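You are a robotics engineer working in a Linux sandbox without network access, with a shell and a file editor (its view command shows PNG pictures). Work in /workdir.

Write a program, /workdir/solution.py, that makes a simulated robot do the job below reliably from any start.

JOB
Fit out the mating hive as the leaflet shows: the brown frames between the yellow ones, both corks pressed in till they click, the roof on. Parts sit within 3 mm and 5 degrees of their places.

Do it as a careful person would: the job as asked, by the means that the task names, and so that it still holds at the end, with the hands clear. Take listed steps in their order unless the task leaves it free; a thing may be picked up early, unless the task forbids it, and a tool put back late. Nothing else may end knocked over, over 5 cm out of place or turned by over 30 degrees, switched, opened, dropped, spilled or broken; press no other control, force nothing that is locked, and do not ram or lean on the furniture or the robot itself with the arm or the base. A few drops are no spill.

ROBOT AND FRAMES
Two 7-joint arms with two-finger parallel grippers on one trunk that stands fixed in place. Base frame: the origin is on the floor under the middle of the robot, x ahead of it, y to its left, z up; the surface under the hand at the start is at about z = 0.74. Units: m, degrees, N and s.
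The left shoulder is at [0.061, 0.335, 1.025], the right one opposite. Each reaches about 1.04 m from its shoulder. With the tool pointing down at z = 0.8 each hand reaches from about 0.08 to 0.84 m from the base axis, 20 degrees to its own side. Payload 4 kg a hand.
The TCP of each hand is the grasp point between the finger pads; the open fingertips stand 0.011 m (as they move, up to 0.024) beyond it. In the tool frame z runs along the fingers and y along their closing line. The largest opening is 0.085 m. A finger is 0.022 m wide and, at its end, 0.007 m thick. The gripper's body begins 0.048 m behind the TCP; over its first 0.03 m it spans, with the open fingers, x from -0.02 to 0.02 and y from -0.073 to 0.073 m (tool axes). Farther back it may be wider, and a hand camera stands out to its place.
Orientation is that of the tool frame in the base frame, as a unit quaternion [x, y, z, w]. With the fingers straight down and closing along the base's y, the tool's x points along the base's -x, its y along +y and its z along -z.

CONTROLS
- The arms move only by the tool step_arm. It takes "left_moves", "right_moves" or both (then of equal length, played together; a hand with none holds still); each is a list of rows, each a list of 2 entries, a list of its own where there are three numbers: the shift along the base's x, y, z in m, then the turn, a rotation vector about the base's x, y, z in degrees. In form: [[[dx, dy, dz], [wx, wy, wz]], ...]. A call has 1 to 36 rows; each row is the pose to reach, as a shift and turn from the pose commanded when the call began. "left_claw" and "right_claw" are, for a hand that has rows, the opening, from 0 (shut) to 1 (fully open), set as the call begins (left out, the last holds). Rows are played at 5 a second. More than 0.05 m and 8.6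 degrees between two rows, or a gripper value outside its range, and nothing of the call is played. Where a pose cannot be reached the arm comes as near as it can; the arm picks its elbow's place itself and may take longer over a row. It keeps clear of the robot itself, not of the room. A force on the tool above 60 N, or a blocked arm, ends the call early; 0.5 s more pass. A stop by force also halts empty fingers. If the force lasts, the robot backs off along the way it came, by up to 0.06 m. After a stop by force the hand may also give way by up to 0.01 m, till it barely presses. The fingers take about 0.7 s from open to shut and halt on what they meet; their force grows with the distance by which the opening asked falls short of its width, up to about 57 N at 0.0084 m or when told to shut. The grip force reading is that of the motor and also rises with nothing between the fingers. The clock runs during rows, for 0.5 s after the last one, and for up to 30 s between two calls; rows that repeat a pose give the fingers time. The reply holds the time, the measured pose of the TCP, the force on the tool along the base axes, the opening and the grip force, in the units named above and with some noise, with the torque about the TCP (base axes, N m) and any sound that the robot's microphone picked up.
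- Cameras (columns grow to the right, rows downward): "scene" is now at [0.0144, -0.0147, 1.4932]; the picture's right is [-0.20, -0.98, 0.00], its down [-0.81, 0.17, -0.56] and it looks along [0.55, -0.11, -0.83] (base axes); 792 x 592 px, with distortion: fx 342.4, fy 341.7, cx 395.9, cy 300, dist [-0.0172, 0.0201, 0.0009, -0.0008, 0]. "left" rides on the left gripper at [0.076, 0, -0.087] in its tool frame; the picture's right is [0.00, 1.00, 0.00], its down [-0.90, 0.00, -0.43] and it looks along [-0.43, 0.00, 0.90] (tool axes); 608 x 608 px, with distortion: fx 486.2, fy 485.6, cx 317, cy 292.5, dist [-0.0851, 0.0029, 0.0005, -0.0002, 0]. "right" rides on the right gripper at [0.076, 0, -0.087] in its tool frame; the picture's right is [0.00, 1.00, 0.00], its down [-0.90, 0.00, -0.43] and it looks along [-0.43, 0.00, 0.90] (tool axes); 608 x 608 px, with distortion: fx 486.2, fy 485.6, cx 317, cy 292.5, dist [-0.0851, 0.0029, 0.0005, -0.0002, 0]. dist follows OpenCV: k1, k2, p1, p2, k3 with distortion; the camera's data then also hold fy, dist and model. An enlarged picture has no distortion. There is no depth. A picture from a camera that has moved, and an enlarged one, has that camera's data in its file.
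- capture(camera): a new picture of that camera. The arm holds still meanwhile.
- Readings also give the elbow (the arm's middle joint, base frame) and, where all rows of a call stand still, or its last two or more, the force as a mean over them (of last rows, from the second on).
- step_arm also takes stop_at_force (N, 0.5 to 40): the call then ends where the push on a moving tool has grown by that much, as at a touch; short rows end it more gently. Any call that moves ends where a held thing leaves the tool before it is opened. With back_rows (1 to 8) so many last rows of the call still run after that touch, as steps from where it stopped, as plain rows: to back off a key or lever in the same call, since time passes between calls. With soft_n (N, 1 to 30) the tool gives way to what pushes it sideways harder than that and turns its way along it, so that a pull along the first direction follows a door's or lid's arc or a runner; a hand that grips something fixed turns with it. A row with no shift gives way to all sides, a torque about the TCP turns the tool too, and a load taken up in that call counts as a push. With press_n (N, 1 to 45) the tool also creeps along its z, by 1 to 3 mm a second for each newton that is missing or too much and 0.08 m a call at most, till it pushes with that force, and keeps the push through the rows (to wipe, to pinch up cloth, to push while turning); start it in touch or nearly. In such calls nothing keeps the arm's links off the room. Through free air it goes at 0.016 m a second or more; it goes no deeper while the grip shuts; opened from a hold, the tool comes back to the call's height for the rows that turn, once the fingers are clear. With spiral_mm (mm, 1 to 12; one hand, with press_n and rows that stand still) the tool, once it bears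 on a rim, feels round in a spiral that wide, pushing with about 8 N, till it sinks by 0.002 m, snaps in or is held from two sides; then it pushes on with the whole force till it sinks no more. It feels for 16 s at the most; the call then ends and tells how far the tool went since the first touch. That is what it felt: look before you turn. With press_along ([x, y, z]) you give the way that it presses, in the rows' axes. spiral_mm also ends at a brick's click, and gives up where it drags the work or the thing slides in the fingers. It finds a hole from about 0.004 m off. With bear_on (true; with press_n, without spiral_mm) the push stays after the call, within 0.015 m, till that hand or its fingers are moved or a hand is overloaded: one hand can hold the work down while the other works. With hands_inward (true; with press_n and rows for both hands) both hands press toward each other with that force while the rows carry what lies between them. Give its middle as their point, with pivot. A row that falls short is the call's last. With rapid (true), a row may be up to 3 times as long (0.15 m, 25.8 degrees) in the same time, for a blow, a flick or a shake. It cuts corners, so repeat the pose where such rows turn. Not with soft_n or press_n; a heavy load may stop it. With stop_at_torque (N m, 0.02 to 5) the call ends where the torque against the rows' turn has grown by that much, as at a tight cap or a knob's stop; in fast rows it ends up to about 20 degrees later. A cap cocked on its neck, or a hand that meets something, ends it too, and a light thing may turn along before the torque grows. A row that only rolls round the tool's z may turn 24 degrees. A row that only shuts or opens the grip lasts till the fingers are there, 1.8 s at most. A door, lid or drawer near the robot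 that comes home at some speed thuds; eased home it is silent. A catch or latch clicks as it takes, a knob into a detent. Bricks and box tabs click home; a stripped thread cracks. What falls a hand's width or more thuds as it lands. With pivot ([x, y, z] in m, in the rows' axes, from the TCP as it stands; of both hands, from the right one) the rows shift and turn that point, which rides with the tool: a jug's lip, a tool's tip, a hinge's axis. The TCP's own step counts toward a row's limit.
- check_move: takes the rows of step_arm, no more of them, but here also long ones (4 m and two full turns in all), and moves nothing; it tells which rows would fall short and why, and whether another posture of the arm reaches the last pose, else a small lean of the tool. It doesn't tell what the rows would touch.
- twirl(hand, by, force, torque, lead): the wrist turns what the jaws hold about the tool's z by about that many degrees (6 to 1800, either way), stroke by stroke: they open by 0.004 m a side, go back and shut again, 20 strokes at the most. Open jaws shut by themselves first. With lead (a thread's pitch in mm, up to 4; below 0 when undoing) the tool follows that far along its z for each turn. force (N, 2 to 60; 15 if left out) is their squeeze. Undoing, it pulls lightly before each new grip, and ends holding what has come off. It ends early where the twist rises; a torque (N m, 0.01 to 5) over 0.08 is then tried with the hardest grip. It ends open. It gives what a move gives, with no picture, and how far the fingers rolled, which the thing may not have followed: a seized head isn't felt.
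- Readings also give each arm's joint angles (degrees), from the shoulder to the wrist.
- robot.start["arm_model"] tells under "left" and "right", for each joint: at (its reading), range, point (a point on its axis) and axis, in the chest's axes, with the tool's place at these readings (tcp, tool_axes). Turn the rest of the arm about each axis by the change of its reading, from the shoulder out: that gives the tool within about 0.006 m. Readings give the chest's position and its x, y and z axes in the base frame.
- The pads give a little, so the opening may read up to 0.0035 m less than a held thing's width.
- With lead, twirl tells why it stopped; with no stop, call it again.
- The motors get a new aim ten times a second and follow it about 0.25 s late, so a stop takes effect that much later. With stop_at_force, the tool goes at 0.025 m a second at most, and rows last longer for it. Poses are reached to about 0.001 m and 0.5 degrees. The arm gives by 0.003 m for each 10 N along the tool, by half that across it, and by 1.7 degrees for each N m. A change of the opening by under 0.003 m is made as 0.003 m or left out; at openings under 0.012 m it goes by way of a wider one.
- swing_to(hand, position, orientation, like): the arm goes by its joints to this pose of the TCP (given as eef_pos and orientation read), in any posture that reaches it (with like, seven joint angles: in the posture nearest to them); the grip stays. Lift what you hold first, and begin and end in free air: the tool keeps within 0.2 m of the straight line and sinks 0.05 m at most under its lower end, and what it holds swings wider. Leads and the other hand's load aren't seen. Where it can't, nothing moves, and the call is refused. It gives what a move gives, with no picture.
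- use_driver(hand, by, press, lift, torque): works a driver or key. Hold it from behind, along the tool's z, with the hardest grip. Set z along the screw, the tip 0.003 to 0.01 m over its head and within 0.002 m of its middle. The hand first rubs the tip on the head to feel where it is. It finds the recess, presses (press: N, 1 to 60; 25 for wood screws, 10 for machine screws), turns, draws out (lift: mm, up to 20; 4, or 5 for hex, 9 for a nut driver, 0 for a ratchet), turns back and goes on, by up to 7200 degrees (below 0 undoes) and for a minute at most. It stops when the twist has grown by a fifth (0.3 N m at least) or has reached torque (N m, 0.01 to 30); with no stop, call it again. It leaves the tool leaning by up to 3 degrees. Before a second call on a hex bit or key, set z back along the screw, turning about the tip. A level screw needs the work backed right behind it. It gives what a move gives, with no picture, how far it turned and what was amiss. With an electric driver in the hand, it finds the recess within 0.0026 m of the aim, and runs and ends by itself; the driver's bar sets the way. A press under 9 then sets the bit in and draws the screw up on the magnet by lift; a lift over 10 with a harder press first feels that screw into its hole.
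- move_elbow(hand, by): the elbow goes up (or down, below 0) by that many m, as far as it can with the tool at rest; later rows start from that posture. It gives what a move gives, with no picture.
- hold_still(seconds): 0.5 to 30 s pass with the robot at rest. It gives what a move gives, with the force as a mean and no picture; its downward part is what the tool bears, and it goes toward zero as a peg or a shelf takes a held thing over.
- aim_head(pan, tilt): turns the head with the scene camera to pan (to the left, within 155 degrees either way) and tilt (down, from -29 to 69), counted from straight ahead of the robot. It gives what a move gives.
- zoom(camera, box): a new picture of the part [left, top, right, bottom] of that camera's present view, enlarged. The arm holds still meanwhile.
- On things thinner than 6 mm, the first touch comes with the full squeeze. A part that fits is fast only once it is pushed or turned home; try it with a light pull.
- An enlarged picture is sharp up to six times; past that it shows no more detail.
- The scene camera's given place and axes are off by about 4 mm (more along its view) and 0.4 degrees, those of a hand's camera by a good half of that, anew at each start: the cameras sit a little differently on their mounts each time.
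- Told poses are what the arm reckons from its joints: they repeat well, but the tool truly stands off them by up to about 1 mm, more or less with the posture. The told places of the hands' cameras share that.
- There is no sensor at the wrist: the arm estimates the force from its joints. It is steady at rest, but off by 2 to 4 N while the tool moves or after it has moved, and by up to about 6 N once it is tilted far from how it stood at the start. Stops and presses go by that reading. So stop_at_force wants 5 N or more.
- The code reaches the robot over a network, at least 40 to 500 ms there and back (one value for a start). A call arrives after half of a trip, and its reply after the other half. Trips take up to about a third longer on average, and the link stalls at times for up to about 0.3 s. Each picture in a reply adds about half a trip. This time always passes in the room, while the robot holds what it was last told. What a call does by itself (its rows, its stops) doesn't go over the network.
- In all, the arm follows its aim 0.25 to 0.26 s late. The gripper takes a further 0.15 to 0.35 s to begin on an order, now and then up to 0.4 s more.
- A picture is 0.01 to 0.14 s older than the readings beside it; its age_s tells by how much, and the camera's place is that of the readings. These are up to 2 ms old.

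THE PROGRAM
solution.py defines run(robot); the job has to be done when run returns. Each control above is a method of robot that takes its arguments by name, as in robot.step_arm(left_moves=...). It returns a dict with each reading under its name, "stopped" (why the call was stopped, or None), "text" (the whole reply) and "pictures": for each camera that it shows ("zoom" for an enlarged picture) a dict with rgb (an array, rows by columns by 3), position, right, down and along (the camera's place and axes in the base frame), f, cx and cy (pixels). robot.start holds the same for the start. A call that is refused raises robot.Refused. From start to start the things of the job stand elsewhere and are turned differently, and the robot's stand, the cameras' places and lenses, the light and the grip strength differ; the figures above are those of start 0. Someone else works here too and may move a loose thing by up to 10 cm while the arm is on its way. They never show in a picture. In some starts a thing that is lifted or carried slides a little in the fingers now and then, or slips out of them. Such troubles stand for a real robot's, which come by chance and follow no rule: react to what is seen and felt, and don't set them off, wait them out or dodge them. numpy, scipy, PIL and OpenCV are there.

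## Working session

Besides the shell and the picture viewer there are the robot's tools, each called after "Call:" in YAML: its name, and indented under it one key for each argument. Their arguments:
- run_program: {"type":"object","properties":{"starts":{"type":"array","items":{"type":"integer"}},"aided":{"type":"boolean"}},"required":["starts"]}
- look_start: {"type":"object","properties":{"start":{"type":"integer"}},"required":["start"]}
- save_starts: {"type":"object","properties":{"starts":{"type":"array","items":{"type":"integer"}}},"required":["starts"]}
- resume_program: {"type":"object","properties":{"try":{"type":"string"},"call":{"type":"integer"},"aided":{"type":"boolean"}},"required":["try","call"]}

Start 0 reads:
time_s: 0.0
left_eef_pos: [0.4412, 0.1313, 1.106]
left_orientation: [-0.001, 1.0, -0.001, 0.001]
left_wrist_force: [0.0, 0.0, 0.0]
left_moment: [0.0, 0.0, 0.0]
left_finger_gap: 0.0851
left_grip_force: 0.0
left_joint angles: [7.1, 18.4, -29.5, 75.8, 8.9, 88.0, 144.2]
left_elbow: [0.1891, 0.32, 1.425]
right_eef_pos: [0.3949, -0.2358, 1.1199]
right_orientation: [-0.001, 1.0, 0.0, 0.001]
right_wrist_force: [0.0, 0.0, 0.0]
right_moment: [0.0, 0.0, 0.0]
right_finger_gap: 0.0851
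right_grip_force: 0.0
right_joint angles: [-43.5, 17.0, -78.2, 86.7, 16.7, 89.6, 145.8]
right_elbow: [0.138, -0.418, 1.4291]
chest position: [-0.0001, -0.0, 1.0246]
chest axes: [[1.0, 0.0004, 0.0], [-0.0004, 1.0, 0.0], [0.0, 0.0, 1.0]]
head pan, tilt: [-11.8, 55.9]
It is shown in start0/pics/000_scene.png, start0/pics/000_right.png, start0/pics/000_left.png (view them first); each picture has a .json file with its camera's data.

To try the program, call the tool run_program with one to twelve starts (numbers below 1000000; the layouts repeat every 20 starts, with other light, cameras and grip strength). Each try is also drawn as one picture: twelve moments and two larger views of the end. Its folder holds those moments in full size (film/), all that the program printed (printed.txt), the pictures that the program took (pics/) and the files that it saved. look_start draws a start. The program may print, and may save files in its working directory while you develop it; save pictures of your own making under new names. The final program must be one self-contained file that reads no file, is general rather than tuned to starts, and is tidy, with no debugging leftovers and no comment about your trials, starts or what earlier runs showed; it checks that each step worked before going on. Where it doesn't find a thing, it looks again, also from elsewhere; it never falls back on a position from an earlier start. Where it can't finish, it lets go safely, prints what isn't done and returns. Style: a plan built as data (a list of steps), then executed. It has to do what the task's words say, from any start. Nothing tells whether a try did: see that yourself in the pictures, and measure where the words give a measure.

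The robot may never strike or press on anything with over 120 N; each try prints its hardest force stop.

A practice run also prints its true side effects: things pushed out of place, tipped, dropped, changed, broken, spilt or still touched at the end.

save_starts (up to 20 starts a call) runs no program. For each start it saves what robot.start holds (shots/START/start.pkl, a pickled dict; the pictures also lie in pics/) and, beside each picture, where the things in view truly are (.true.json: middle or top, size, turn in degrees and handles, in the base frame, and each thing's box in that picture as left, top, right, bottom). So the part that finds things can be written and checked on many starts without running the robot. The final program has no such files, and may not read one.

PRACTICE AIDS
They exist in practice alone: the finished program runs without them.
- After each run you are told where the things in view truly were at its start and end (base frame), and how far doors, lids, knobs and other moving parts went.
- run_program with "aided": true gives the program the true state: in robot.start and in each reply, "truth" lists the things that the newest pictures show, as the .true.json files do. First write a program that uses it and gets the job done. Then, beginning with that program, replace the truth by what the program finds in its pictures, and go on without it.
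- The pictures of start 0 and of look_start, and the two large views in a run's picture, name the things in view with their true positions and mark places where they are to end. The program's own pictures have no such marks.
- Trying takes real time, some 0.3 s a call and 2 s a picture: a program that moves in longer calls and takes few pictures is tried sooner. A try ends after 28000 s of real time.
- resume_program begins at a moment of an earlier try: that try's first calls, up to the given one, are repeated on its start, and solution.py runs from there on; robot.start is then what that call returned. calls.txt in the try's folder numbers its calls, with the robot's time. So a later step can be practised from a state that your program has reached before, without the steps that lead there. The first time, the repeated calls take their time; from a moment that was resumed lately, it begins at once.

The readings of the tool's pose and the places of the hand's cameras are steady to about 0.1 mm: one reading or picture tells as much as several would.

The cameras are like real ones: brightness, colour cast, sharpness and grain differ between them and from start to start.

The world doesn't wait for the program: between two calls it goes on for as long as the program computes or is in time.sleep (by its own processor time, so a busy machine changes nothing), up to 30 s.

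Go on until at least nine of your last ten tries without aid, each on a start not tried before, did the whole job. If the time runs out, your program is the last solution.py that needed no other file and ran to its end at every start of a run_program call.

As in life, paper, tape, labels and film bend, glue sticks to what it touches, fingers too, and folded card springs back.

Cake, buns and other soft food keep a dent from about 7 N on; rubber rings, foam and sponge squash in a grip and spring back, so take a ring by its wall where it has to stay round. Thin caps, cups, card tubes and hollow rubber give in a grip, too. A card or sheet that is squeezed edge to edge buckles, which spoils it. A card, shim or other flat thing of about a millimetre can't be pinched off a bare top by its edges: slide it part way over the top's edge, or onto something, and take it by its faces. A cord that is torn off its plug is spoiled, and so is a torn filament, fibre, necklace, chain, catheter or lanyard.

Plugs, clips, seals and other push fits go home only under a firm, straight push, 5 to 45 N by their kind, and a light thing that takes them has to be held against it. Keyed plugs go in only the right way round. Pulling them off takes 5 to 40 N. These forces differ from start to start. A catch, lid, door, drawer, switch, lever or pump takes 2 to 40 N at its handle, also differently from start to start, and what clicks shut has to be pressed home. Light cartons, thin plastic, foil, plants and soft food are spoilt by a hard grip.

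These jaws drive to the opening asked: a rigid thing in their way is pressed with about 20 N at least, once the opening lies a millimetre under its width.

```bash
cd /workdir; ls -laR . | head -50; cat start0/pics/*.json; nproc; free -g; python3 -c "import cv2, scipy, numpy; print(cv2.__version__, scipy.__version__, numpy.__version__)"
```

```text
.:
total 16
drwxr-xr-x  4 agent agent 4096 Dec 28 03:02 .
drwxr-xr-x 22 root  root  4096 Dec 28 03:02 ..
drwxr-xr-x  2 agent agent 4096 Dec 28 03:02 pics
drwxr-xr-x  3 agent agent 4096 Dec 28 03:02 start0

./pics:
total 8
drwxr-xr-x 2 agent agent 4096 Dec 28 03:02 .
drwxr-xr-x 4 agent agent 4096 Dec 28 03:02 ..

./start0:
total 12
drwxr-xr-x 3 agent agent 4096 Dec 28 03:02 .
drwxr-xr-x 4 agent agent 4096 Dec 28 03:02 ..
drwxr-xr-x 2 agent agent 4096 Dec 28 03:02 pics

./start0/pics:
total 1496
drwxr-xr-x 2 agent agent   4096 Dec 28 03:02 .
drwxr-xr-x 3 agent agent   4096 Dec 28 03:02 ..
-rw-r--r-- 1 agent agent    274 Jan  1  1970 000_left.json
-rw-r--r-- 1 agent agent 474314 Jan  1  1970 000_left.png
-rw-r--r-- 1 agent agent    272 Jan  1  1970 000_right.json
-rw-r--r-- 1 agent agent 409890 Jan  1  1970 000_right.png
-rw-r--r-- 1 agent agent    279 Jan  1  1970 000_scene.json
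-rw-r--r-- 1 agent agent 622298 Jan  1  1970 000_scene.png
{"position": [0.3663, 0.1309, 1.1935], "right": [-0.0034, 1.0, -0.001], "down": [0.9022, 0.0034, 0.4314], "along": [0.4314, 0.0006, -0.9022], "f": 486.2, "cx": 317.0, "cy": 292.5, "fy": 485.6, "dist": [-0.0851, 0.0029, 0.0005, -0.0002, 0], "model": "radial", "age_s": 0.035}{"position": [0.32, -0.2357, 1.2068], "right": [-0.002, 1.0, 0.0008], "down": [0.9017, 0.0015, 0.4324], "along": [0.4324, 0.0015, -0.9017], "f": 486.2, "cx": 317.0, "cy": 292.5, "fy": 485.6, "dist": [-0.0851, 0.0029, 0.0005, -0.0002, 0], "model": "radial", "age_s": 0.031}{"position": [0.0144, -0.0147, 1.4932], "right": [-0.2044, -0.9789, 0.0], "down": [-0.8107, 0.1693, -0.5605], "along": [0.5487, -0.1146, -0.8281], "f": 342.4, "cx": 395.9, "cy": 300.0, "fy": 341.7, "dist": [-0.0172, 0.0201, 0.0009, -0.0008, 0], "model": "radial", "age_s": 0.021}2
               total        used        free      shared  buff/cache   available
Mem:               3           0           3           0           0           3
Swap:              0           0           0
4.12.0 1.16.1 2.3.5
```

View /workdir/start0/pics/000_scene.png

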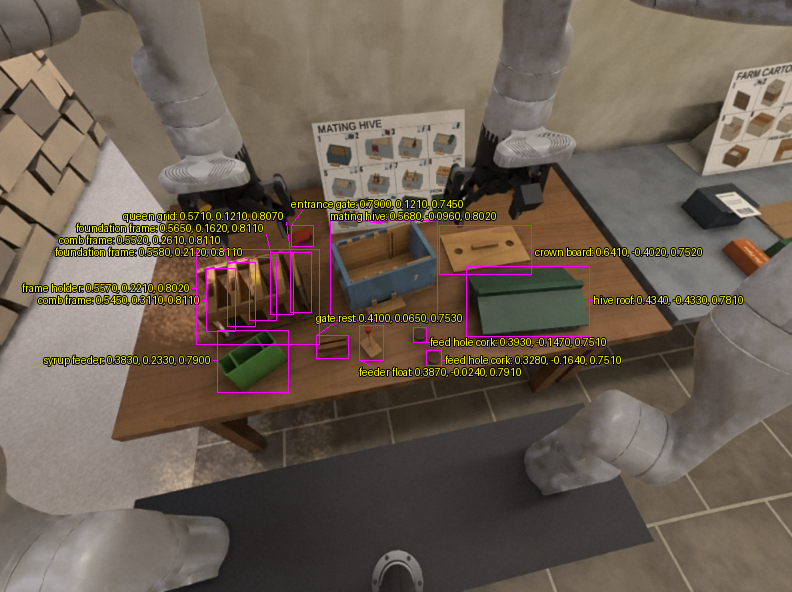

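View /workdir/start0/pics/000_right.png

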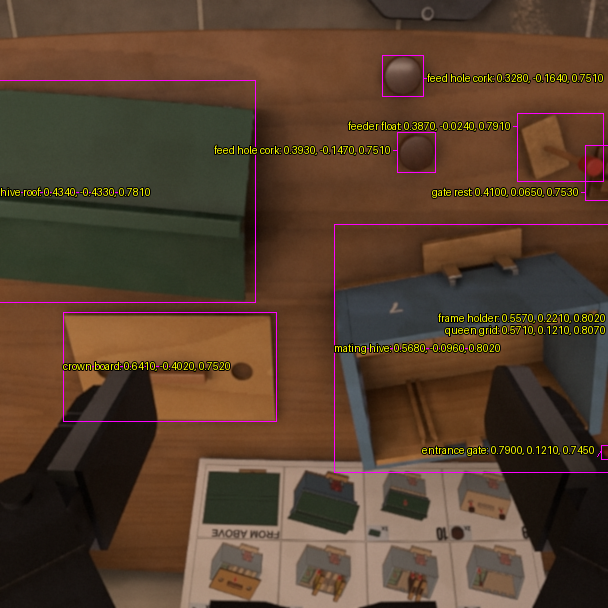

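View /workdir/start0/pics/000_left.png

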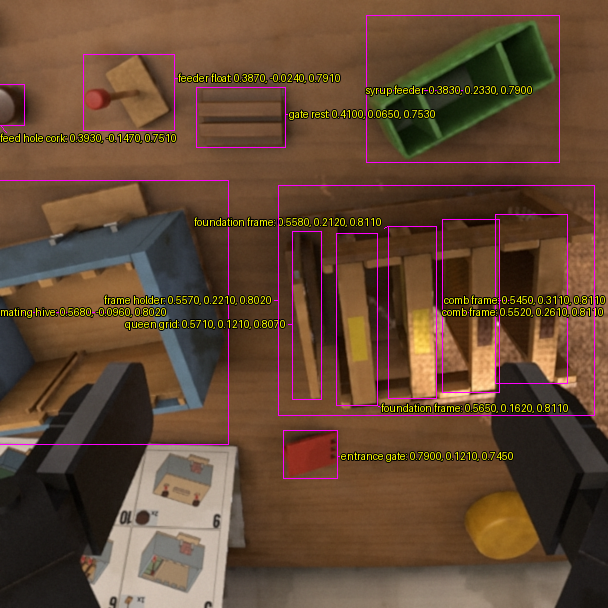

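Call:
save_starts:
  starts: [0,1,2,3,4,5,6,7,8,9,10,11,12,13,14,15,16,17,18,19]

```text
shots/0: start.pkl, pics/000_scene.true.json, pics/000_right.true.json, pics/000_left.true.json
shots/1: start.pkl, pics/000_scene.true.json, pics/000_right.true.json, pics/000_left.true.json
shots/2: start.pkl, pics/000_scene.true.json, pics/000_right.true.json, pics/000_left.true.json
shots/3: start.pkl, pics/000_scene.true.json, pics/000_right.true.json, pics/000_left.true.json
shots/4: start.pkl, pics/000_scene.true.json, pics/000_right.true.json, pics/000_left.true.json
shots/5: start.pkl, pics/000_scene.true.json, pics/000_right.true.json, pics/000_left.true.json
shots/6: start.pkl, pics/000_scene.true.json, pics/000_right.true.json, pics/000_left.true.json
shots/7: start.pkl, pics/000_scene.true.json, pics/000_right.true.json, pics/000_left.true.json
shots/8: start.pkl, pics/000_scene.true.json, pics/000_right.true.json, pics/000_left.true.json
shots/9: start.pkl, pics/000_scene.true.json, pics/000_right.true.json, pics/000_left.true.json
shots/10: start.pkl, pics/000_scene.true.json, pics/000_right.true.json, pics/000_left.true.json
shots/11: start.pkl, pics/000_scene.true.json, pics/000_right.true.json, pics/000_left.true.json
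shots/12: start.pkl, pics/000_scene.true.json, pics/000_right.true.json, pics/000_left.true.json
shots/13: start.pkl, pics/000_scene.true.json, pics/000_right.true.json, pics/000_left.true.json
shots/14: start.pkl, pics/000_scene.true.json, pics/000_right.true.json, pics/000_left.true.json
shots/15: start.pkl, pics/000_scene.true.json, pics/000_right.true.json, pics/000_left.true.json
shots/16: start.pkl, pics/000_scene.true.json, pics/000_right.true.json, pics/000_left.true.json
shots/17: start.pkl, pics/000_scene.true.json, pics/000_right.true.json, pics/000_left.true.json
shots/18: start.pkl, pics/000_scene.true.json, pics/000_right.true.json, pics/000_left.true.json
shots/19: start.pkl, pics/000_scene.true.json, pics/000_right.true.json, pics/000_left.true.json
```

Call:
look_start:
  start: 1

```text
time_s: 0.0
left_eef_pos: [0.405, 0.2173, 1.1017]
left_orientation: [-0.001, 1.0, 0.0, -0.001]
left_wrist_force: [0.0, 0.0, 0.0]
left_moment: [0.0, 0.0, 0.0]
left_finger_gap: 0.0852
left_grip_force: 0.1
left_joint angles: [-9.7, 9.0, -32.8, 87.9, 4.9, 84.5, 156.7]
left_elbow: [0.12, 0.3471, 1.4409]
right_eef_pos: [0.4414, -0.13, 1.0758]
right_orientation: [-0.001, 1.0, 0.001, 0.002]
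right_wrist_force: [0.0, 0.0, 0.0]
right_moment: [0.0, 0.0, 0.0]
right_finger_gap: 0.0852
right_grip_force: 0.0
right_joint angles: [1.2, 20.4, -38.5, 80.6, 12.7, 83.2, 140.6]
right_elbow: [0.2031, -0.334, 1.4201]
chest position: [-0.0002, -0.0001, 1.0247]
chest axes: [[1.0, 0.0004, 0.0], [-0.0004, 1.0, 0.0], [0.0, 0.0, 1.0]]
head pan, tilt: [-2.2, 57.1]
pictures: runs/002_start1/pics/000_scene.png, runs/002_start1/pics/000_right.png, runs/002_start1/pics/000_left.png
```

```bash
cd /workdir; ls shots/0 shots/0/pics; cat shots/0/pics/000_scene.true.json; echo; python3 -c "
import pickle
d=pickle.load(open('shots/0/start.pkl','rb'))
for k,v in d.items():
    if k=='pictures':
        for c,p in v.items(): print(c,{a:(b.shape if hasattr(b,'shape') and b.ndim>1 else b) for a,b in p.items()})
    else: print(k,':',v)
"
```

```text
shots/0:
pics
start.pkl

shots/0/pics:
000_left.json
000_left.png
000_left.true.json
000_right.json
000_right.png
000_right.true.json
000_scene.json
000_scene.png
000_scene.true.json
{"time_s": 0.0, "things": [{"name": "mating hive", "centre": [0.568, -0.096, 0.802], "size": [0.229, 0.176, 0.124], "yaw": -79.0, "tilt": 0, "foot_top_z": [0.74, 0.864], "box": [330, 220, 437, 320]}, {"name": "foundation frame", "centre": [0.558, 0.212, 0.811], "size": [0.02, 0.13, 0.102], "yaw": -82.0, "tilt": 0, "foot_top_z": [0.76, 0.862], "box": [249, 257, 276, 320]}, {"name": "comb frame", "centre": [0.545, 0.311, 0.811], "size": [0.02, 0.13, 0.102], "yaw": -82.0, "tilt": 0, "foot_top_z": [0.76, 0.862], "box": [206, 268, 235, 331]}, {"name": "comb frame", "centre": [0.552, 0.261, 0.811], "size": [0.02, 0.13, 0.102], "yaw": -82.0, "tilt": 0, "foot_top_z": [0.76, 0.862], "box": [227, 262, 255, 326]}, {"name": "foundation frame", "centre": [0.565, 0.162, 0.811], "size":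 [0.02, 0.13, 0.102], "yaw": -82.0, "tilt": 0, "foot_top_z": [0.76, 0.862], "box": [270, 252, 293, 314]}, {"name": "queen grid", "centre": [0.571, 0.121, 0.807], "size": [0.008, 0.118, 0.11], "yaw": -82.0, "tilt": 1, "foot_top_z": [0.752, 0.862], "box": [290, 252, 311, 312]}, {"name": "syrup feeder", "centre": [0.383, 0.233, 0.79], "size": [0.044, 0.116, 0.1], "yaw": 30.0, "tilt": 0, "foot_top_z": [0.74, 0.84], "box": [217, 330, 288, 392]}, {"name": "feeder float", "centre": [0.387, -0.024, 0.791], "size": [0.034, 0.052, 0.102], "yaw": 116.0, "tilt": 0, "foot_top_z": [0.74, 0.842], "box": [359, 325, 383, 360]}, {"name": "entrance gate", "centre": [0.79, 0.121, 0.745], "size": [0.05, 0.022, 0.062], "yaw": 0.0, "tilt": 67, "foot_top_z": [0.723, 0.767], "box": [291, 225, 313, 246]}, {"name": "crown board", "centre": [0.641, -0.402, 0.752], "size": [0.229, 0.144, 0.024], "yaw": -90.0, "tilt": 0, "foot_top_z": [0.74, 0.764], "box": [439, 225, 531, 274]}, {"name": "hive roof", "centre": [0.434, -0.433, 0.781], "size": [0.265, 0.184, 0.083], "yaw": -96.0, "tilt": 0, "foot_top_z": [0.74, 0.823], "box": [466, 266, 589, 336]}, {"name": "feed hole cork", "centre": [0.393, -0.147, 0.751], "size": [0.033, 0.033, 0.022], "yaw": -79.0, "tilt": 0, "foot_top_z": [0.74, 0.762], "box": [413, 327, 426, 342]}, {"name": "feed hole cork", "centre": [0.328, -0.164, 0.751], "size": [0.033, 0.033, 0.022], "yaw": -86.0, "tilt": 0, "foot_top_z": [0.74, 0.762], "box": [426, 350, 441, 365]}, {"name": "gate rest", "centre": [0.41, 0.065, 0.753], "size": [0.07, 0.05, 0.026], "yaw": -90.0, "tilt": 0, "foot_top_z": [0.74, 0.766], "box": [316, 335, 348, 358]}, {"name": "frame holder", "centre": [0.557, 0.221, 0.802], "size": [0.24, 0.144, 0.124], "yaw": -82.0, "tilt": 0, "foot_top_z": [0.74, 0.864], "box":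 [196, 249, 319, 344]}]}
stopped : None
text : time_s: 0.0
left_eef_pos: [0.4412, 0.1313, 1.106]
left_orientation: [-0.001, 1.0, -0.001, 0.001]
left_wrist_force: [0.0, 0.0, 0.0]
left_moment: [0.0, 0.0, 0.0]
left_finger_gap: 0.0851
left_grip_force: 0.0
left_joint angles: [7.1, 18.4, -29.5, 75.8, 8.9, 88.0, 144.2]
left_elbow: [0.1891, 0.32, 1.425]
right_eef_pos: [0.3949, -0.2358, 1.1199]
right_orientation: [-0.001, 1.0, 0.0, 0.001]
right_wrist_force: [0.0, 0.0, 0.0]
right_moment: [0.0, 0.0, 0.0]
right_finger_gap: 0.0851
right_grip_force: 0.0
right_joint angles: [-43.5, 17.0, -78.2, 86.7, 16.7, 89.6, 145.8]
right_elbow: [0.138, -0.418, 1.4291]
chest position: [-0.0001, -0.0, 1.0246]
chest axes: [[1.0, 0.0004, 0.0], [-0.0004, 1.0, 0.0], [0.0, 0.0, 1.0]]
head pan, tilt: [-11.8, 55.9]
time_s : 0.0
left_eef_pos : [0.4412, 0.1313, 1.106]
left_orientation : [-0.001, 1.0, -0.001, 0.001]
left_wrist_force : [0.0, 0.0, 0.0]
left_moment : [0.0, 0.0, 0.0]
left_finger_gap : 0.0851
left_grip_force : 0.0
left_joint angles : [7.1, 18.4, -29.5, 75.8, 8.9, 88.0, 144.2]
left_elbow : [0.1891, 0.32, 1.425]
right_eef_pos : [0.3949, -0.2358, 1.1199]
right_orientation : [-0.001, 1.0, 0.0, 0.001]
right_wrist_force : [0.0, 0.0, 0.0]
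right_moment : [0.0, 0.0, 0.0]
right_finger_gap : 0.0851
right_grip_force : 0.0
right_joint angles : [-43.5, 17.0, -78.2, 86.7, 16.7, 89.6, 145.8]
right_elbow : [0.138, -0.418, 1.4291]
chest position : [-0.0001, -0.0, 1.0246]
chest axes : [[1.0, 0.0004, 0.0], [-0.0004, 1.0, 0.0], [0.0, 0.0, 1.0]]
head pan, tilt : [-11.8, 55.9]
scene {'position': array([ 0.0144, -0.0147,  1.4932]), 'right': array([-0.2044, -0.9789,  0.    ]), 'down': array([-0.8107,  0.1693, -0.5605]), 'along': array([ 0.5487, -0.1146, -0.8281]), 'f': 342.4, 'cx': 395.9, 'cy': 300.0, 'fy': 341.7, 'dist': array([-0.0172,  0.0201,  0.0009, -0.0008,  0.    ]), 'model': 'radial', 'age_s': 0.021, 'rgb': (592, 792, 3)}
right {'position': array([ 0.32  , -0.2357,  1.2068]), 'right': array([-2.e-03,  1.e+00,  8.e-04]), 'down': array([0.9017, 0.0015, 0.4324]), 'along': array([ 0.4324,  0.0015, -0.9017]), 'f': 486.2, 'cx': 317.0, 'cy': 292.5, 'fy': 485.6, 'dist': array([-0.0851,  0.0029,  0.0005, -0.0002,  0.    ]), 'model': 'radial', 'age_s': 0.031, 'rgb': (608, 608, 3)}
left {'position': array([0.3663, 0.1309, 1.1935]), 'right': array([-0.0034,  1.    , -0.001 ]), 'down': array([0.9022, 0.0034, 0.4314]), 'along': array([ 4.314e-01,  6.000e-04, -9.022e-01]), 'f': 486.2, 'cx': 317.0, 'cy': 292.5, 'fy': 485.6, 'dist': array([-0.0851,  0.0029,  0.0005, -0.0002,  0.    ]), 'model': 'radial', 'age_s': 0.035, 'rgb': (608, 608, 3)}
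arm_model : {'left': {'at': [7.12, 18.37, -29.49, 75.83, 8.91, 87.97, 144.24], 'range': [[-175.0, 175.0], [-126.0, 126.0], [-175.0, 175.0], [2.0, 145.0], [-175.0, 175.0], [-117.0, 117.0], [-175.0, 175.0]], 'point': [[0.06, 0.33, -0.1284], [0.0607, 0.3353, 0.0], [0.1273, 0.3334, 0.1997], [0.1894, 0.3201, 0.4003], [0.3551, 0.1936, 0.3943], [0.441, 0.1317, 0.3907], [0.4411, 0.1314, 0.2232]], 'axis': [[0.0, 0.0, -1.0], [0.1239, 0.9923, 0.0], [0.3128, -0.0391, 0.949], [0.5715, 0.8058, -0.1552], [0.8122, -0.5824, -0.0337], [0.5828, 0.8126, -0.0004], [0.0012, -0.0013, -1.0]], 'slides': [False, False, False, False, False, False, False], 'tcp': [0.4413, 0.1312, 0.0812], 'tool_axes': [[-1.0, -0.0021, -0.0012], [-0.0021, 1.0, -0.0013], [0.0012, -0.0013, -1.0]]}, 'right': {'at': [-43.47, 17.02, -78.18, 86.71, 16.71, 89.59, 145.78], 'range': [[-175.0, 175.0], [-126.0, 126.0], [-175.0, 175.0], [2.0, 145.0], [-175.0, 175.0], [-117.0, 117.0], [-175.0, 175.0]], 'point': [[0.06, -0.33, -0.1284], [0.0563, -0.3339, 0.0], [0.0966, -0.3809, 0.2012], [0.1379, -0.4182, 0.4041], [0.3067, -0.2958, 0.4049], [0.3941, -0.236, 0.4044], [0.3944, -0.2358, 0.2369]], 'axis': [[0.0, 0.0, 1.0], [0.688, 0.7257, 0.0], [-0.2125, 0.2014, -0.9562], [-0.5383, 0.7926, 0.2866], [-0.8264, -0.5631, 0.005], [-0.5631, 0.8264, -0.001], [-0.0024, -0.0004, 1.0]], 'slides': [False, False, False, False, False, False, False], 'tcp': [0.3948, -0.2358, 0.0949], 'tool_axes': [[-1.0, -0.0008, -0.0024], [-0.0008, 1.0, 0.0004], [0.0024, 0.0004, -1.0]]}}
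```

View /workdir/runs/002_start1/pics/000_scene.png

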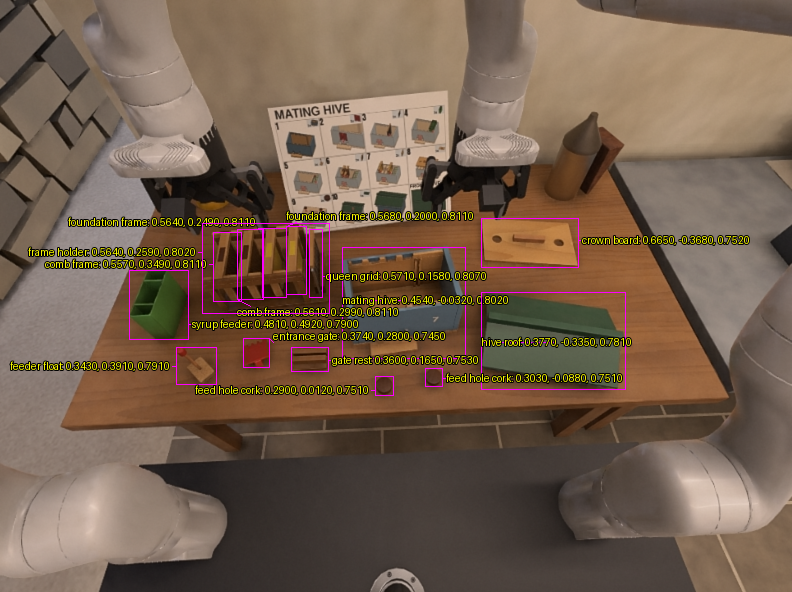

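```bash
cd /workdir; cat > solution.py <<'EOF'
import numpy as np
def run(robot):
    r = robot.step_arm(left_moves=[[[0,0.03*i,0.01*i],[0,0,0]] for i in range(1,9)], right_moves=[[[0,-0.03*i,0.01*i],[0,0,0]] for i in range(1,9)])
    print(r['text']); print(r.keys(), r['pictures'].keys())
    r = robot.capture(camera='scene')
    print(r['text'])
    for box in ([265,85,465,235],[265,95,365,170],[355,85,455,160],[275,150,375,235],[360,150,460,235],[340,240,472,372],[200,210,332,330],[120,265,252,390],[230,320,362,400],[470,205,602,290],[475,285,630,395]):
        r = robot.zoom(camera='scene', box=box)
        print(r['text'])
        print({a:(b.shape if hasattr(b,'shape') and b.ndim>1 else b) for a,b in r['pictures']['zoom'].items()})
EOF
```

```text
(no output)
```

Call:
run_program:
  starts: [1]
  aided: true

```text
start 1: the program ran to its end; ended at 7 s after 13 calls; force stops 0; side effects: none; picture: runs/003_start1/film.png
truly, at the start (base frame, m): mating hive middle [0.454, -0.032, 0.802], turned -83.0 degrees; foundation frame middle [0.564, 0.249, 0.811], turned -86.0 degrees; comb frame middle [0.557, 0.349, 0.811], turned -86.0 degrees; comb frame middle [0.561, 0.299, 0.811], turned -86.0 degrees; foundation frame middle [0.568, 0.2, 0.811], turned -86.0 degrees; queen grid middle [0.571, 0.158, 0.807], turned -86.0 degrees; syrup feeder middle [0.481, 0.492, 0.79], turned -91.0 degrees; feeder float middle [0.343, 0.391, 0.791], turned 136.0 degrees; entrance gate middle [0.374, 0.28, 0.745], turned -69.0 degrees; crown board middle [0.665, -0.368, 0.752], turned 83.0 degrees; hive roof middle [0.377, -0.335, 0.781], turned -102.0 degrees; feed hole cork middle [0.29, 0.012, 0.751], turned -106.0 degrees; feed hole cork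 middle [0.303, -0.088, 0.751], turned 44.0 degrees; gate rest middle [0.36, 0.165, 0.753], turned -90.0 degrees; frame holder middle [0.564, 0.259, 0.802], turned -86.0 degrees
truly, at the end (base frame, m): mating hive middle [0.454, -0.032, 0.802], turned -83.0 degrees; foundation frame middle [0.564, 0.249, 0.811], turned -86.0 degrees; comb frame middle [0.557, 0.349, 0.811], turned -86.0 degrees; comb frame middle [0.561, 0.299, 0.811], turned -86.0 degrees; foundation frame middle [0.568, 0.2, 0.811], turned -86.0 degrees; queen grid middle [0.571, 0.158, 0.807], turned -86.0 degrees; syrup feeder middle [0.481, 0.492, 0.79], turned -91.0 degrees; feeder float middle [0.343, 0.391, 0.791], turned 136.0 degrees; entrance gate middle [0.374, 0.28, 0.745], turned -69.0 degrees; crown board middle [0.665, -0.368, 0.752], turned 83.0 degrees; hive roof middle [0.377, -0.335, 0.781], turned -102.0 degrees; feed hole cork middle [0.29, 0.012, 0.751], turned -106.0 degrees; feed hole cork middle [0.303, -0.088, 0.751], turned 44.0 degrees
': 1677.2, 'age_s': 0.09, 'rgb': (588, 792, 3)}
6.85 times; it has an f, cx and cy of its own
{'position': array([ 0.0145, -0.0027,  1.4918]), 'right': array([-0.0384, -0.9993,  0.    ]), 'down': array([-0.8387,  0.0322, -0.5436]), 'along': array([ 0.5432, -0.0209, -0.8393]), 'f': 2627.5, 'cx': 882.8, 'cy': 1034.0, 'age_s': 0.092, 'rgb': (588, 792, 3)}
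6.85 times; it has an f, cx and cy of its own
{'position': array([ 0.0145, -0.0027,  1.4918]), 'right': array([-0.0384, -0.9993,  0.    ]), 'down': array([-0.8387,  0.0322, -0.5436]), 'along': array([ 0.5432, -0.0209, -0.8393]), 'f': 2627.5, 'cx': 298.5, 'cy': 1034.0, 'age_s': 0.083, 'rgb': (588, 792, 3)}
4.44 times; it has an f, cx and cy of its own
{'position': array([ 0.0145, -0.0027,  1.4918]), 'right': array([-0.0384, -0.9993,  0.    ]), 'down': array([-0.8387,  0.0322, -0.5436]), 'along': array([ 0.5432, -0.0209, -0.8393]), 'f': 1702.1, 'cx': 350.9, 'cy': 267.2, 'age_s': 0.094, 'rgb': (588, 792, 3)}
4.87 times; it has an f, cx and cy of its own
{'position': array([ 0.0145, -0.0027,  1.4918]), 'right': array([-0.0384, -0.9993,  0.    ]), 'down': array([-0.8387,  0.0322, -0.5436]), 'along': array([ 0.5432, -0.0209, -0.8393]), 'f': 1868.3, 'cx': 1030.1, 'cy': 441.0, 'age_s': 0.096, 'rgb': (588, 792, 3)}
4.68 times; it has an f, cx and cy of its own
{'position': array([ 0.0145, -0.0027,  1.4918]), 'right': array([-0.0384, -0.9993,  0.    ]), 'down': array([-0.8387,  0.0322, -0.5436]), 'along': array([ 0.5432, -0.0209, -0.8393]), 'f': 1793.6, 'cx': 1379.3, 'cy': 165.2, 'age_s': 0.087, 'rgb': (588, 792, 3)}
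5.99 times; it has an f, cx and cy of its own
{'position': array([ 0.0145, -0.0027,  1.4918]), 'right': array([-0.0384, -0.9993,  0.    ]), 'down': array([-0.8387,  0.0322, -0.5436]), 'along': array([ 0.5432, -0.0209, -0.8393]), 'f': 2295.5, 'cx': 994.6, 'cy': -66.5, 'age_s': 0.079, 'rgb': (588, 792, 3)}
5.95 times; it has an f, cx and cy of its own
{'position': array([ 0.0145, -0.0027,  1.4918]), 'right': array([-0.0384, -0.9993,  0.    ]), 'down': array([-0.8387,  0.0322, -0.5436]), 'along': array([ 0.5432, -0.0209, -0.8393]), 'f': 2282.7, 'cx': -441.4, 'cy': 608.8, 'age_s': 0.08, 'rgb': (588, 792, 3)}
5.07 times; it has an f, cx and cy of its own
{'position': array([ 0.0145, -0.0027,  1.4918]), 'right': array([-0.0384, -0.9993,  0.    ]), 'down': array([-0.8387,  0.0322, -0.5436]), 'along': array([ 0.5432, -0.0209, -0.8393]), 'f': 1945.4, 'cx': -401.8, 'cy': 90.2, 'age_s': 0.095, 'rgb': (588, 792, 3)}
```

```bash
cd /workdir; ls runs/003_start1 runs/003_start1/*; head -60 runs/003_start1/printed.txt; cat runs/003_start1/calls.txt
```

```text
runs/003_start1/calls.txt
runs/003_start1/film.png
runs/003_start1/printed.txt
runs/003_start1/solution.py

runs/003_start1:
calls.txt
film
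film.png
pics
printed.txt
solution.py

runs/003_start1/film:
00_0s.png
01_0s.png
02_0s.png
03_3s.png
04_3s.png
05_3s.png
06_3s.png
07_3s.png
08_3s.png
09_7s.png
10_7s.png
11_7s.png

runs/003_start1/pics:
000_left.json
000_left.png
000_right.json
000_right.png
000_scene.json
000_scene.png
002_scene.json
002_scene.png
003_zoom.json
003_zoom.png
004_zoom.json
004_zoom.png
005_zoom.json
005_zoom.png
006_zoom.json
006_zoom.png
007_zoom.json
007_zoom.png
008_zoom.json
008_zoom.png
009_zoom.json
009_zoom.png
010_zoom.json
010_zoom.png
011_zoom.json
011_zoom.png
012_zoom.json
012_zoom.png
013_zoom.json
013_zoom.png
time_s: 3.0
left_eef_pos: [0.4054, 0.4578, 1.1814]
left_orientation: [-0.001, 1.0, -0.001, 0.0]
left_wrist_force: [-1.9, -1.7, 0.1]
left_moment: [0.21, -0.22, -0.06]
left_finger_gap: 0.0852
left_grip_force: 0.0
left_joint angles: [-71.2, 23.7, -82.5, 71.5, 24.2, 104.0, 175.4]
left_elbow: [0.102, 0.4881, 1.4128]
right_eef_pos: [0.4409, -0.3704, 1.1567]
right_orientation: [0.0, 1.0, 0.0, 0.002]
right_wrist_force: [-0.2, -3.0, 1.2]
right_moment: [0.44, 0.17, -0.17]
right_finger_gap: 0.0852
right_grip_force: 0.0
right_joint angles: [-42.1, 14.4, -48.7, 74.6, 10.8, 95.5, 175.4]
right_elbow: [0.129, -0.402, 1.434]
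left joints allow a turn about the tool's z of: [20.0, -360.0]
right joints allow a turn about the tool's z of: [360.0, 0.0]
chest position: [-0.0002, -0.0001, 1.0247]
chest axes: [[1.0, 0.0, 0.0], [0.0, 1.0, 0.0], [0.0, 0.0, 1.0]]
head pan, tilt: [-2.2, 57.1]
dict_keys(['stopped', 'text', 'time_s', 'left_eef_pos', 'left_orientation', 'left_wrist_force', 'left_moment', 'left_finger_gap', 'left_grip_force', 'left_joint angles', 'left_elbow', 'right_eef_pos', 'right_orientation', 'right_wrist_force', 'right_moment', 'right_finger_gap', 'right_grip_force', 'right_joint angles', 'right_elbow', "left joints allow a turn about the tool's z of", "right joints allow a turn about the tool's z of", 'chest position', 'chest axes', 'head pan, tilt', 'truth', 'pictures']) dict_keys([])
taken
3.88 times; it has an f, cx and cy of its own
{'position': array([ 0.0145, -0.0027,  1.4918]), 'right': array([-0.0384, -0.9993,  0.    ]), 'down': array([-0.8387,  0.0322, -0.5436]), 'along': array([ 0.5432, -0.0209, -0.8393]), 'f': 1488.1, 'cx': 515.8, 'cy': 840.4, 'age_s': 0.084, 'rgb': (588, 792, 3)}
7.75 times; it has an f, cx and cy of its own
{'position': array([ 0.0145, -0.0027,  1.4918]), 'right': array([-0.0384, -0.9993,  0.    ]), 'down': array([-0.8387,  0.0322, -0.5436]), 'along': array([ 0.5432, -0.0209, -0.8393]), 'f': 2973.0, 'cx': 1024.7, 'cy': 1599.9, 'age_s': 0.075, 'rgb': (588, 792, 3)}
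7.74 times; it has an f, cx and cy of its own
{'position': array([ 0.0145, -0.0027,  1.4918]), 'right': array([-0.0384, -0.9993,  0.    ]), 'down': array([-0.8387,  0.0322, -0.5436]), 'along': array([ 0.5432, -0.0209, -0.8393]), 'f': 2969.8, 'cx': 324.1, 'cy': 1677.2, 'age_s': 0.09, 'rgb': (588, 792, 3)}
6.85 times; it has an f, cx and cy of its own
{'position': array([ 0.0145, -0.0027,  1.4918]), 'right': array([-0.0384, -0.9993,  0.    ]), 'down': array([-0.8387,  0.0322, -0.5436]), 'along': array([ 0.5432, -0.0209, -0.8393]), 'f': 2627.5, 'cx': 882.8, 'cy': 1034.0, 'age_s': 0.092, 'rgb': (588, 792, 3)}
6.85 times; it has an f, cx and cy of its own
{'position': array([ 0.0145, -0.0027,  1.4918]), 'right': array([-0.0384, -0.9993,  0.    ]), 'down': array([-0.8387,  0.0322, -0.5436]), 'along': array([ 0.5432, -0.0209, -0.8393]), 'f': 2627.5, 'cx': 298.5, 'cy': 1034.0, 'age_s': 0.083, 'rgb': (588, 792, 3)}
4.44 times; it has an f, cx and cy of its own
{'position': array([ 0.0145, -0.0027,  1.4918]), 'right': array([-0.0384, -0.9993,  0.    ]), 'down': array([-0.8387,  0.0322, -0.5436]), 'along': array([ 0.5432, -0.0209, -0.8393]), 'f': 1702.1, 'cx': 350.9, 'cy': 267.2, 'age_s': 0.094, 'rgb': (588, 792, 3)}
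4.87 times; it has an f, cx and cy of its own
{'position': array([ 0.0145, -0.0027,  1.4918]), 'right': array([-0.0384, -0.9993,  0.    ]), 'down': array([-0.8387,  0.0322, -0.5436]), 'along': array([ 0.5432, -0.0209, -0.8393]), 'f': 1868.3, 'cx': 1030.1, 'cy': 441.0, 'age_s': 0.096, 'rgb': (588, 792, 3)}
4.68 times; it has an f, cx and cy of its own
{'position': array([ 0.0145, -0.0027,  1.4918]), 'right': array([-0.0384, -0.9993,  0.    ]), 'down': array([-0.8387,  0.0322, -0.5436]), 'along': array([ 0.5432, -0.0209, -0.8393]), 'f': 1793.6, 'cx': 1379.3, 'cy': 165.2, 'age_s': 0.087, 'rgb': (588, 792, 3)}
5.99 times; it has an f, cx and cy of its own
{'position': array([ 0.0145, -0.0027,  1.4918]), 'right': array([-0.0384, -0.9993,  0.    ]), 'down': array([-0.8387,  0.0322, -0.5436]), 'along': array([ 0.5432, -0.0209, -0.8393]), 'f': 2295.5, 'cx': 994.6, 'cy': -66.5, 'age_s': 0.079, 'rgb': (588, 792, 3)}
5.95 times; it has an f, cx and cy of its own
{'position': array([ 0.0145, -0.0027,  1.4918]), 'right': array([-0.0384, -0.9993,  0.    ]), 'down': array([-0.8387,  0.0322, -0.5436]), 'along': array([ 0.5432, -0.0209, -0.8393]), 'f': 2282.7, 'cx': -441.4, 'cy': 608.8, 'age_s': 0.08, 'rgb': (588, 792, 3)}
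5.07 times; it has an f, cx and cy of its own
{'position': array([ 0.0145, -0.0027,  1.4918]), 'right': array([-0.0384, -0.9993,  0.    ]), 'down': array([-0.8387,  0.0322, -0.5436]), 'along': array([ 0.5432, -0.0209, -0.8393]), 'f': 1945.4, 'cx': -401.8, 'cy': 90.2, 'age_s': 0.095, 'rgb': (588, 792, 3)}
1 3.0 s step_arm
2 3.1 s capture
3 3.4 s zoom
4 3.7 s zoom
5 4.0 s zoom
6 4.3 s zoom
7 4.6 s zoom
8 4.9 s zoom
9 5.2 s zoom
10 5.5 s zoom
11 5.8 s zoom
12 6.1 s zoom
13 6.4 s zoom
```

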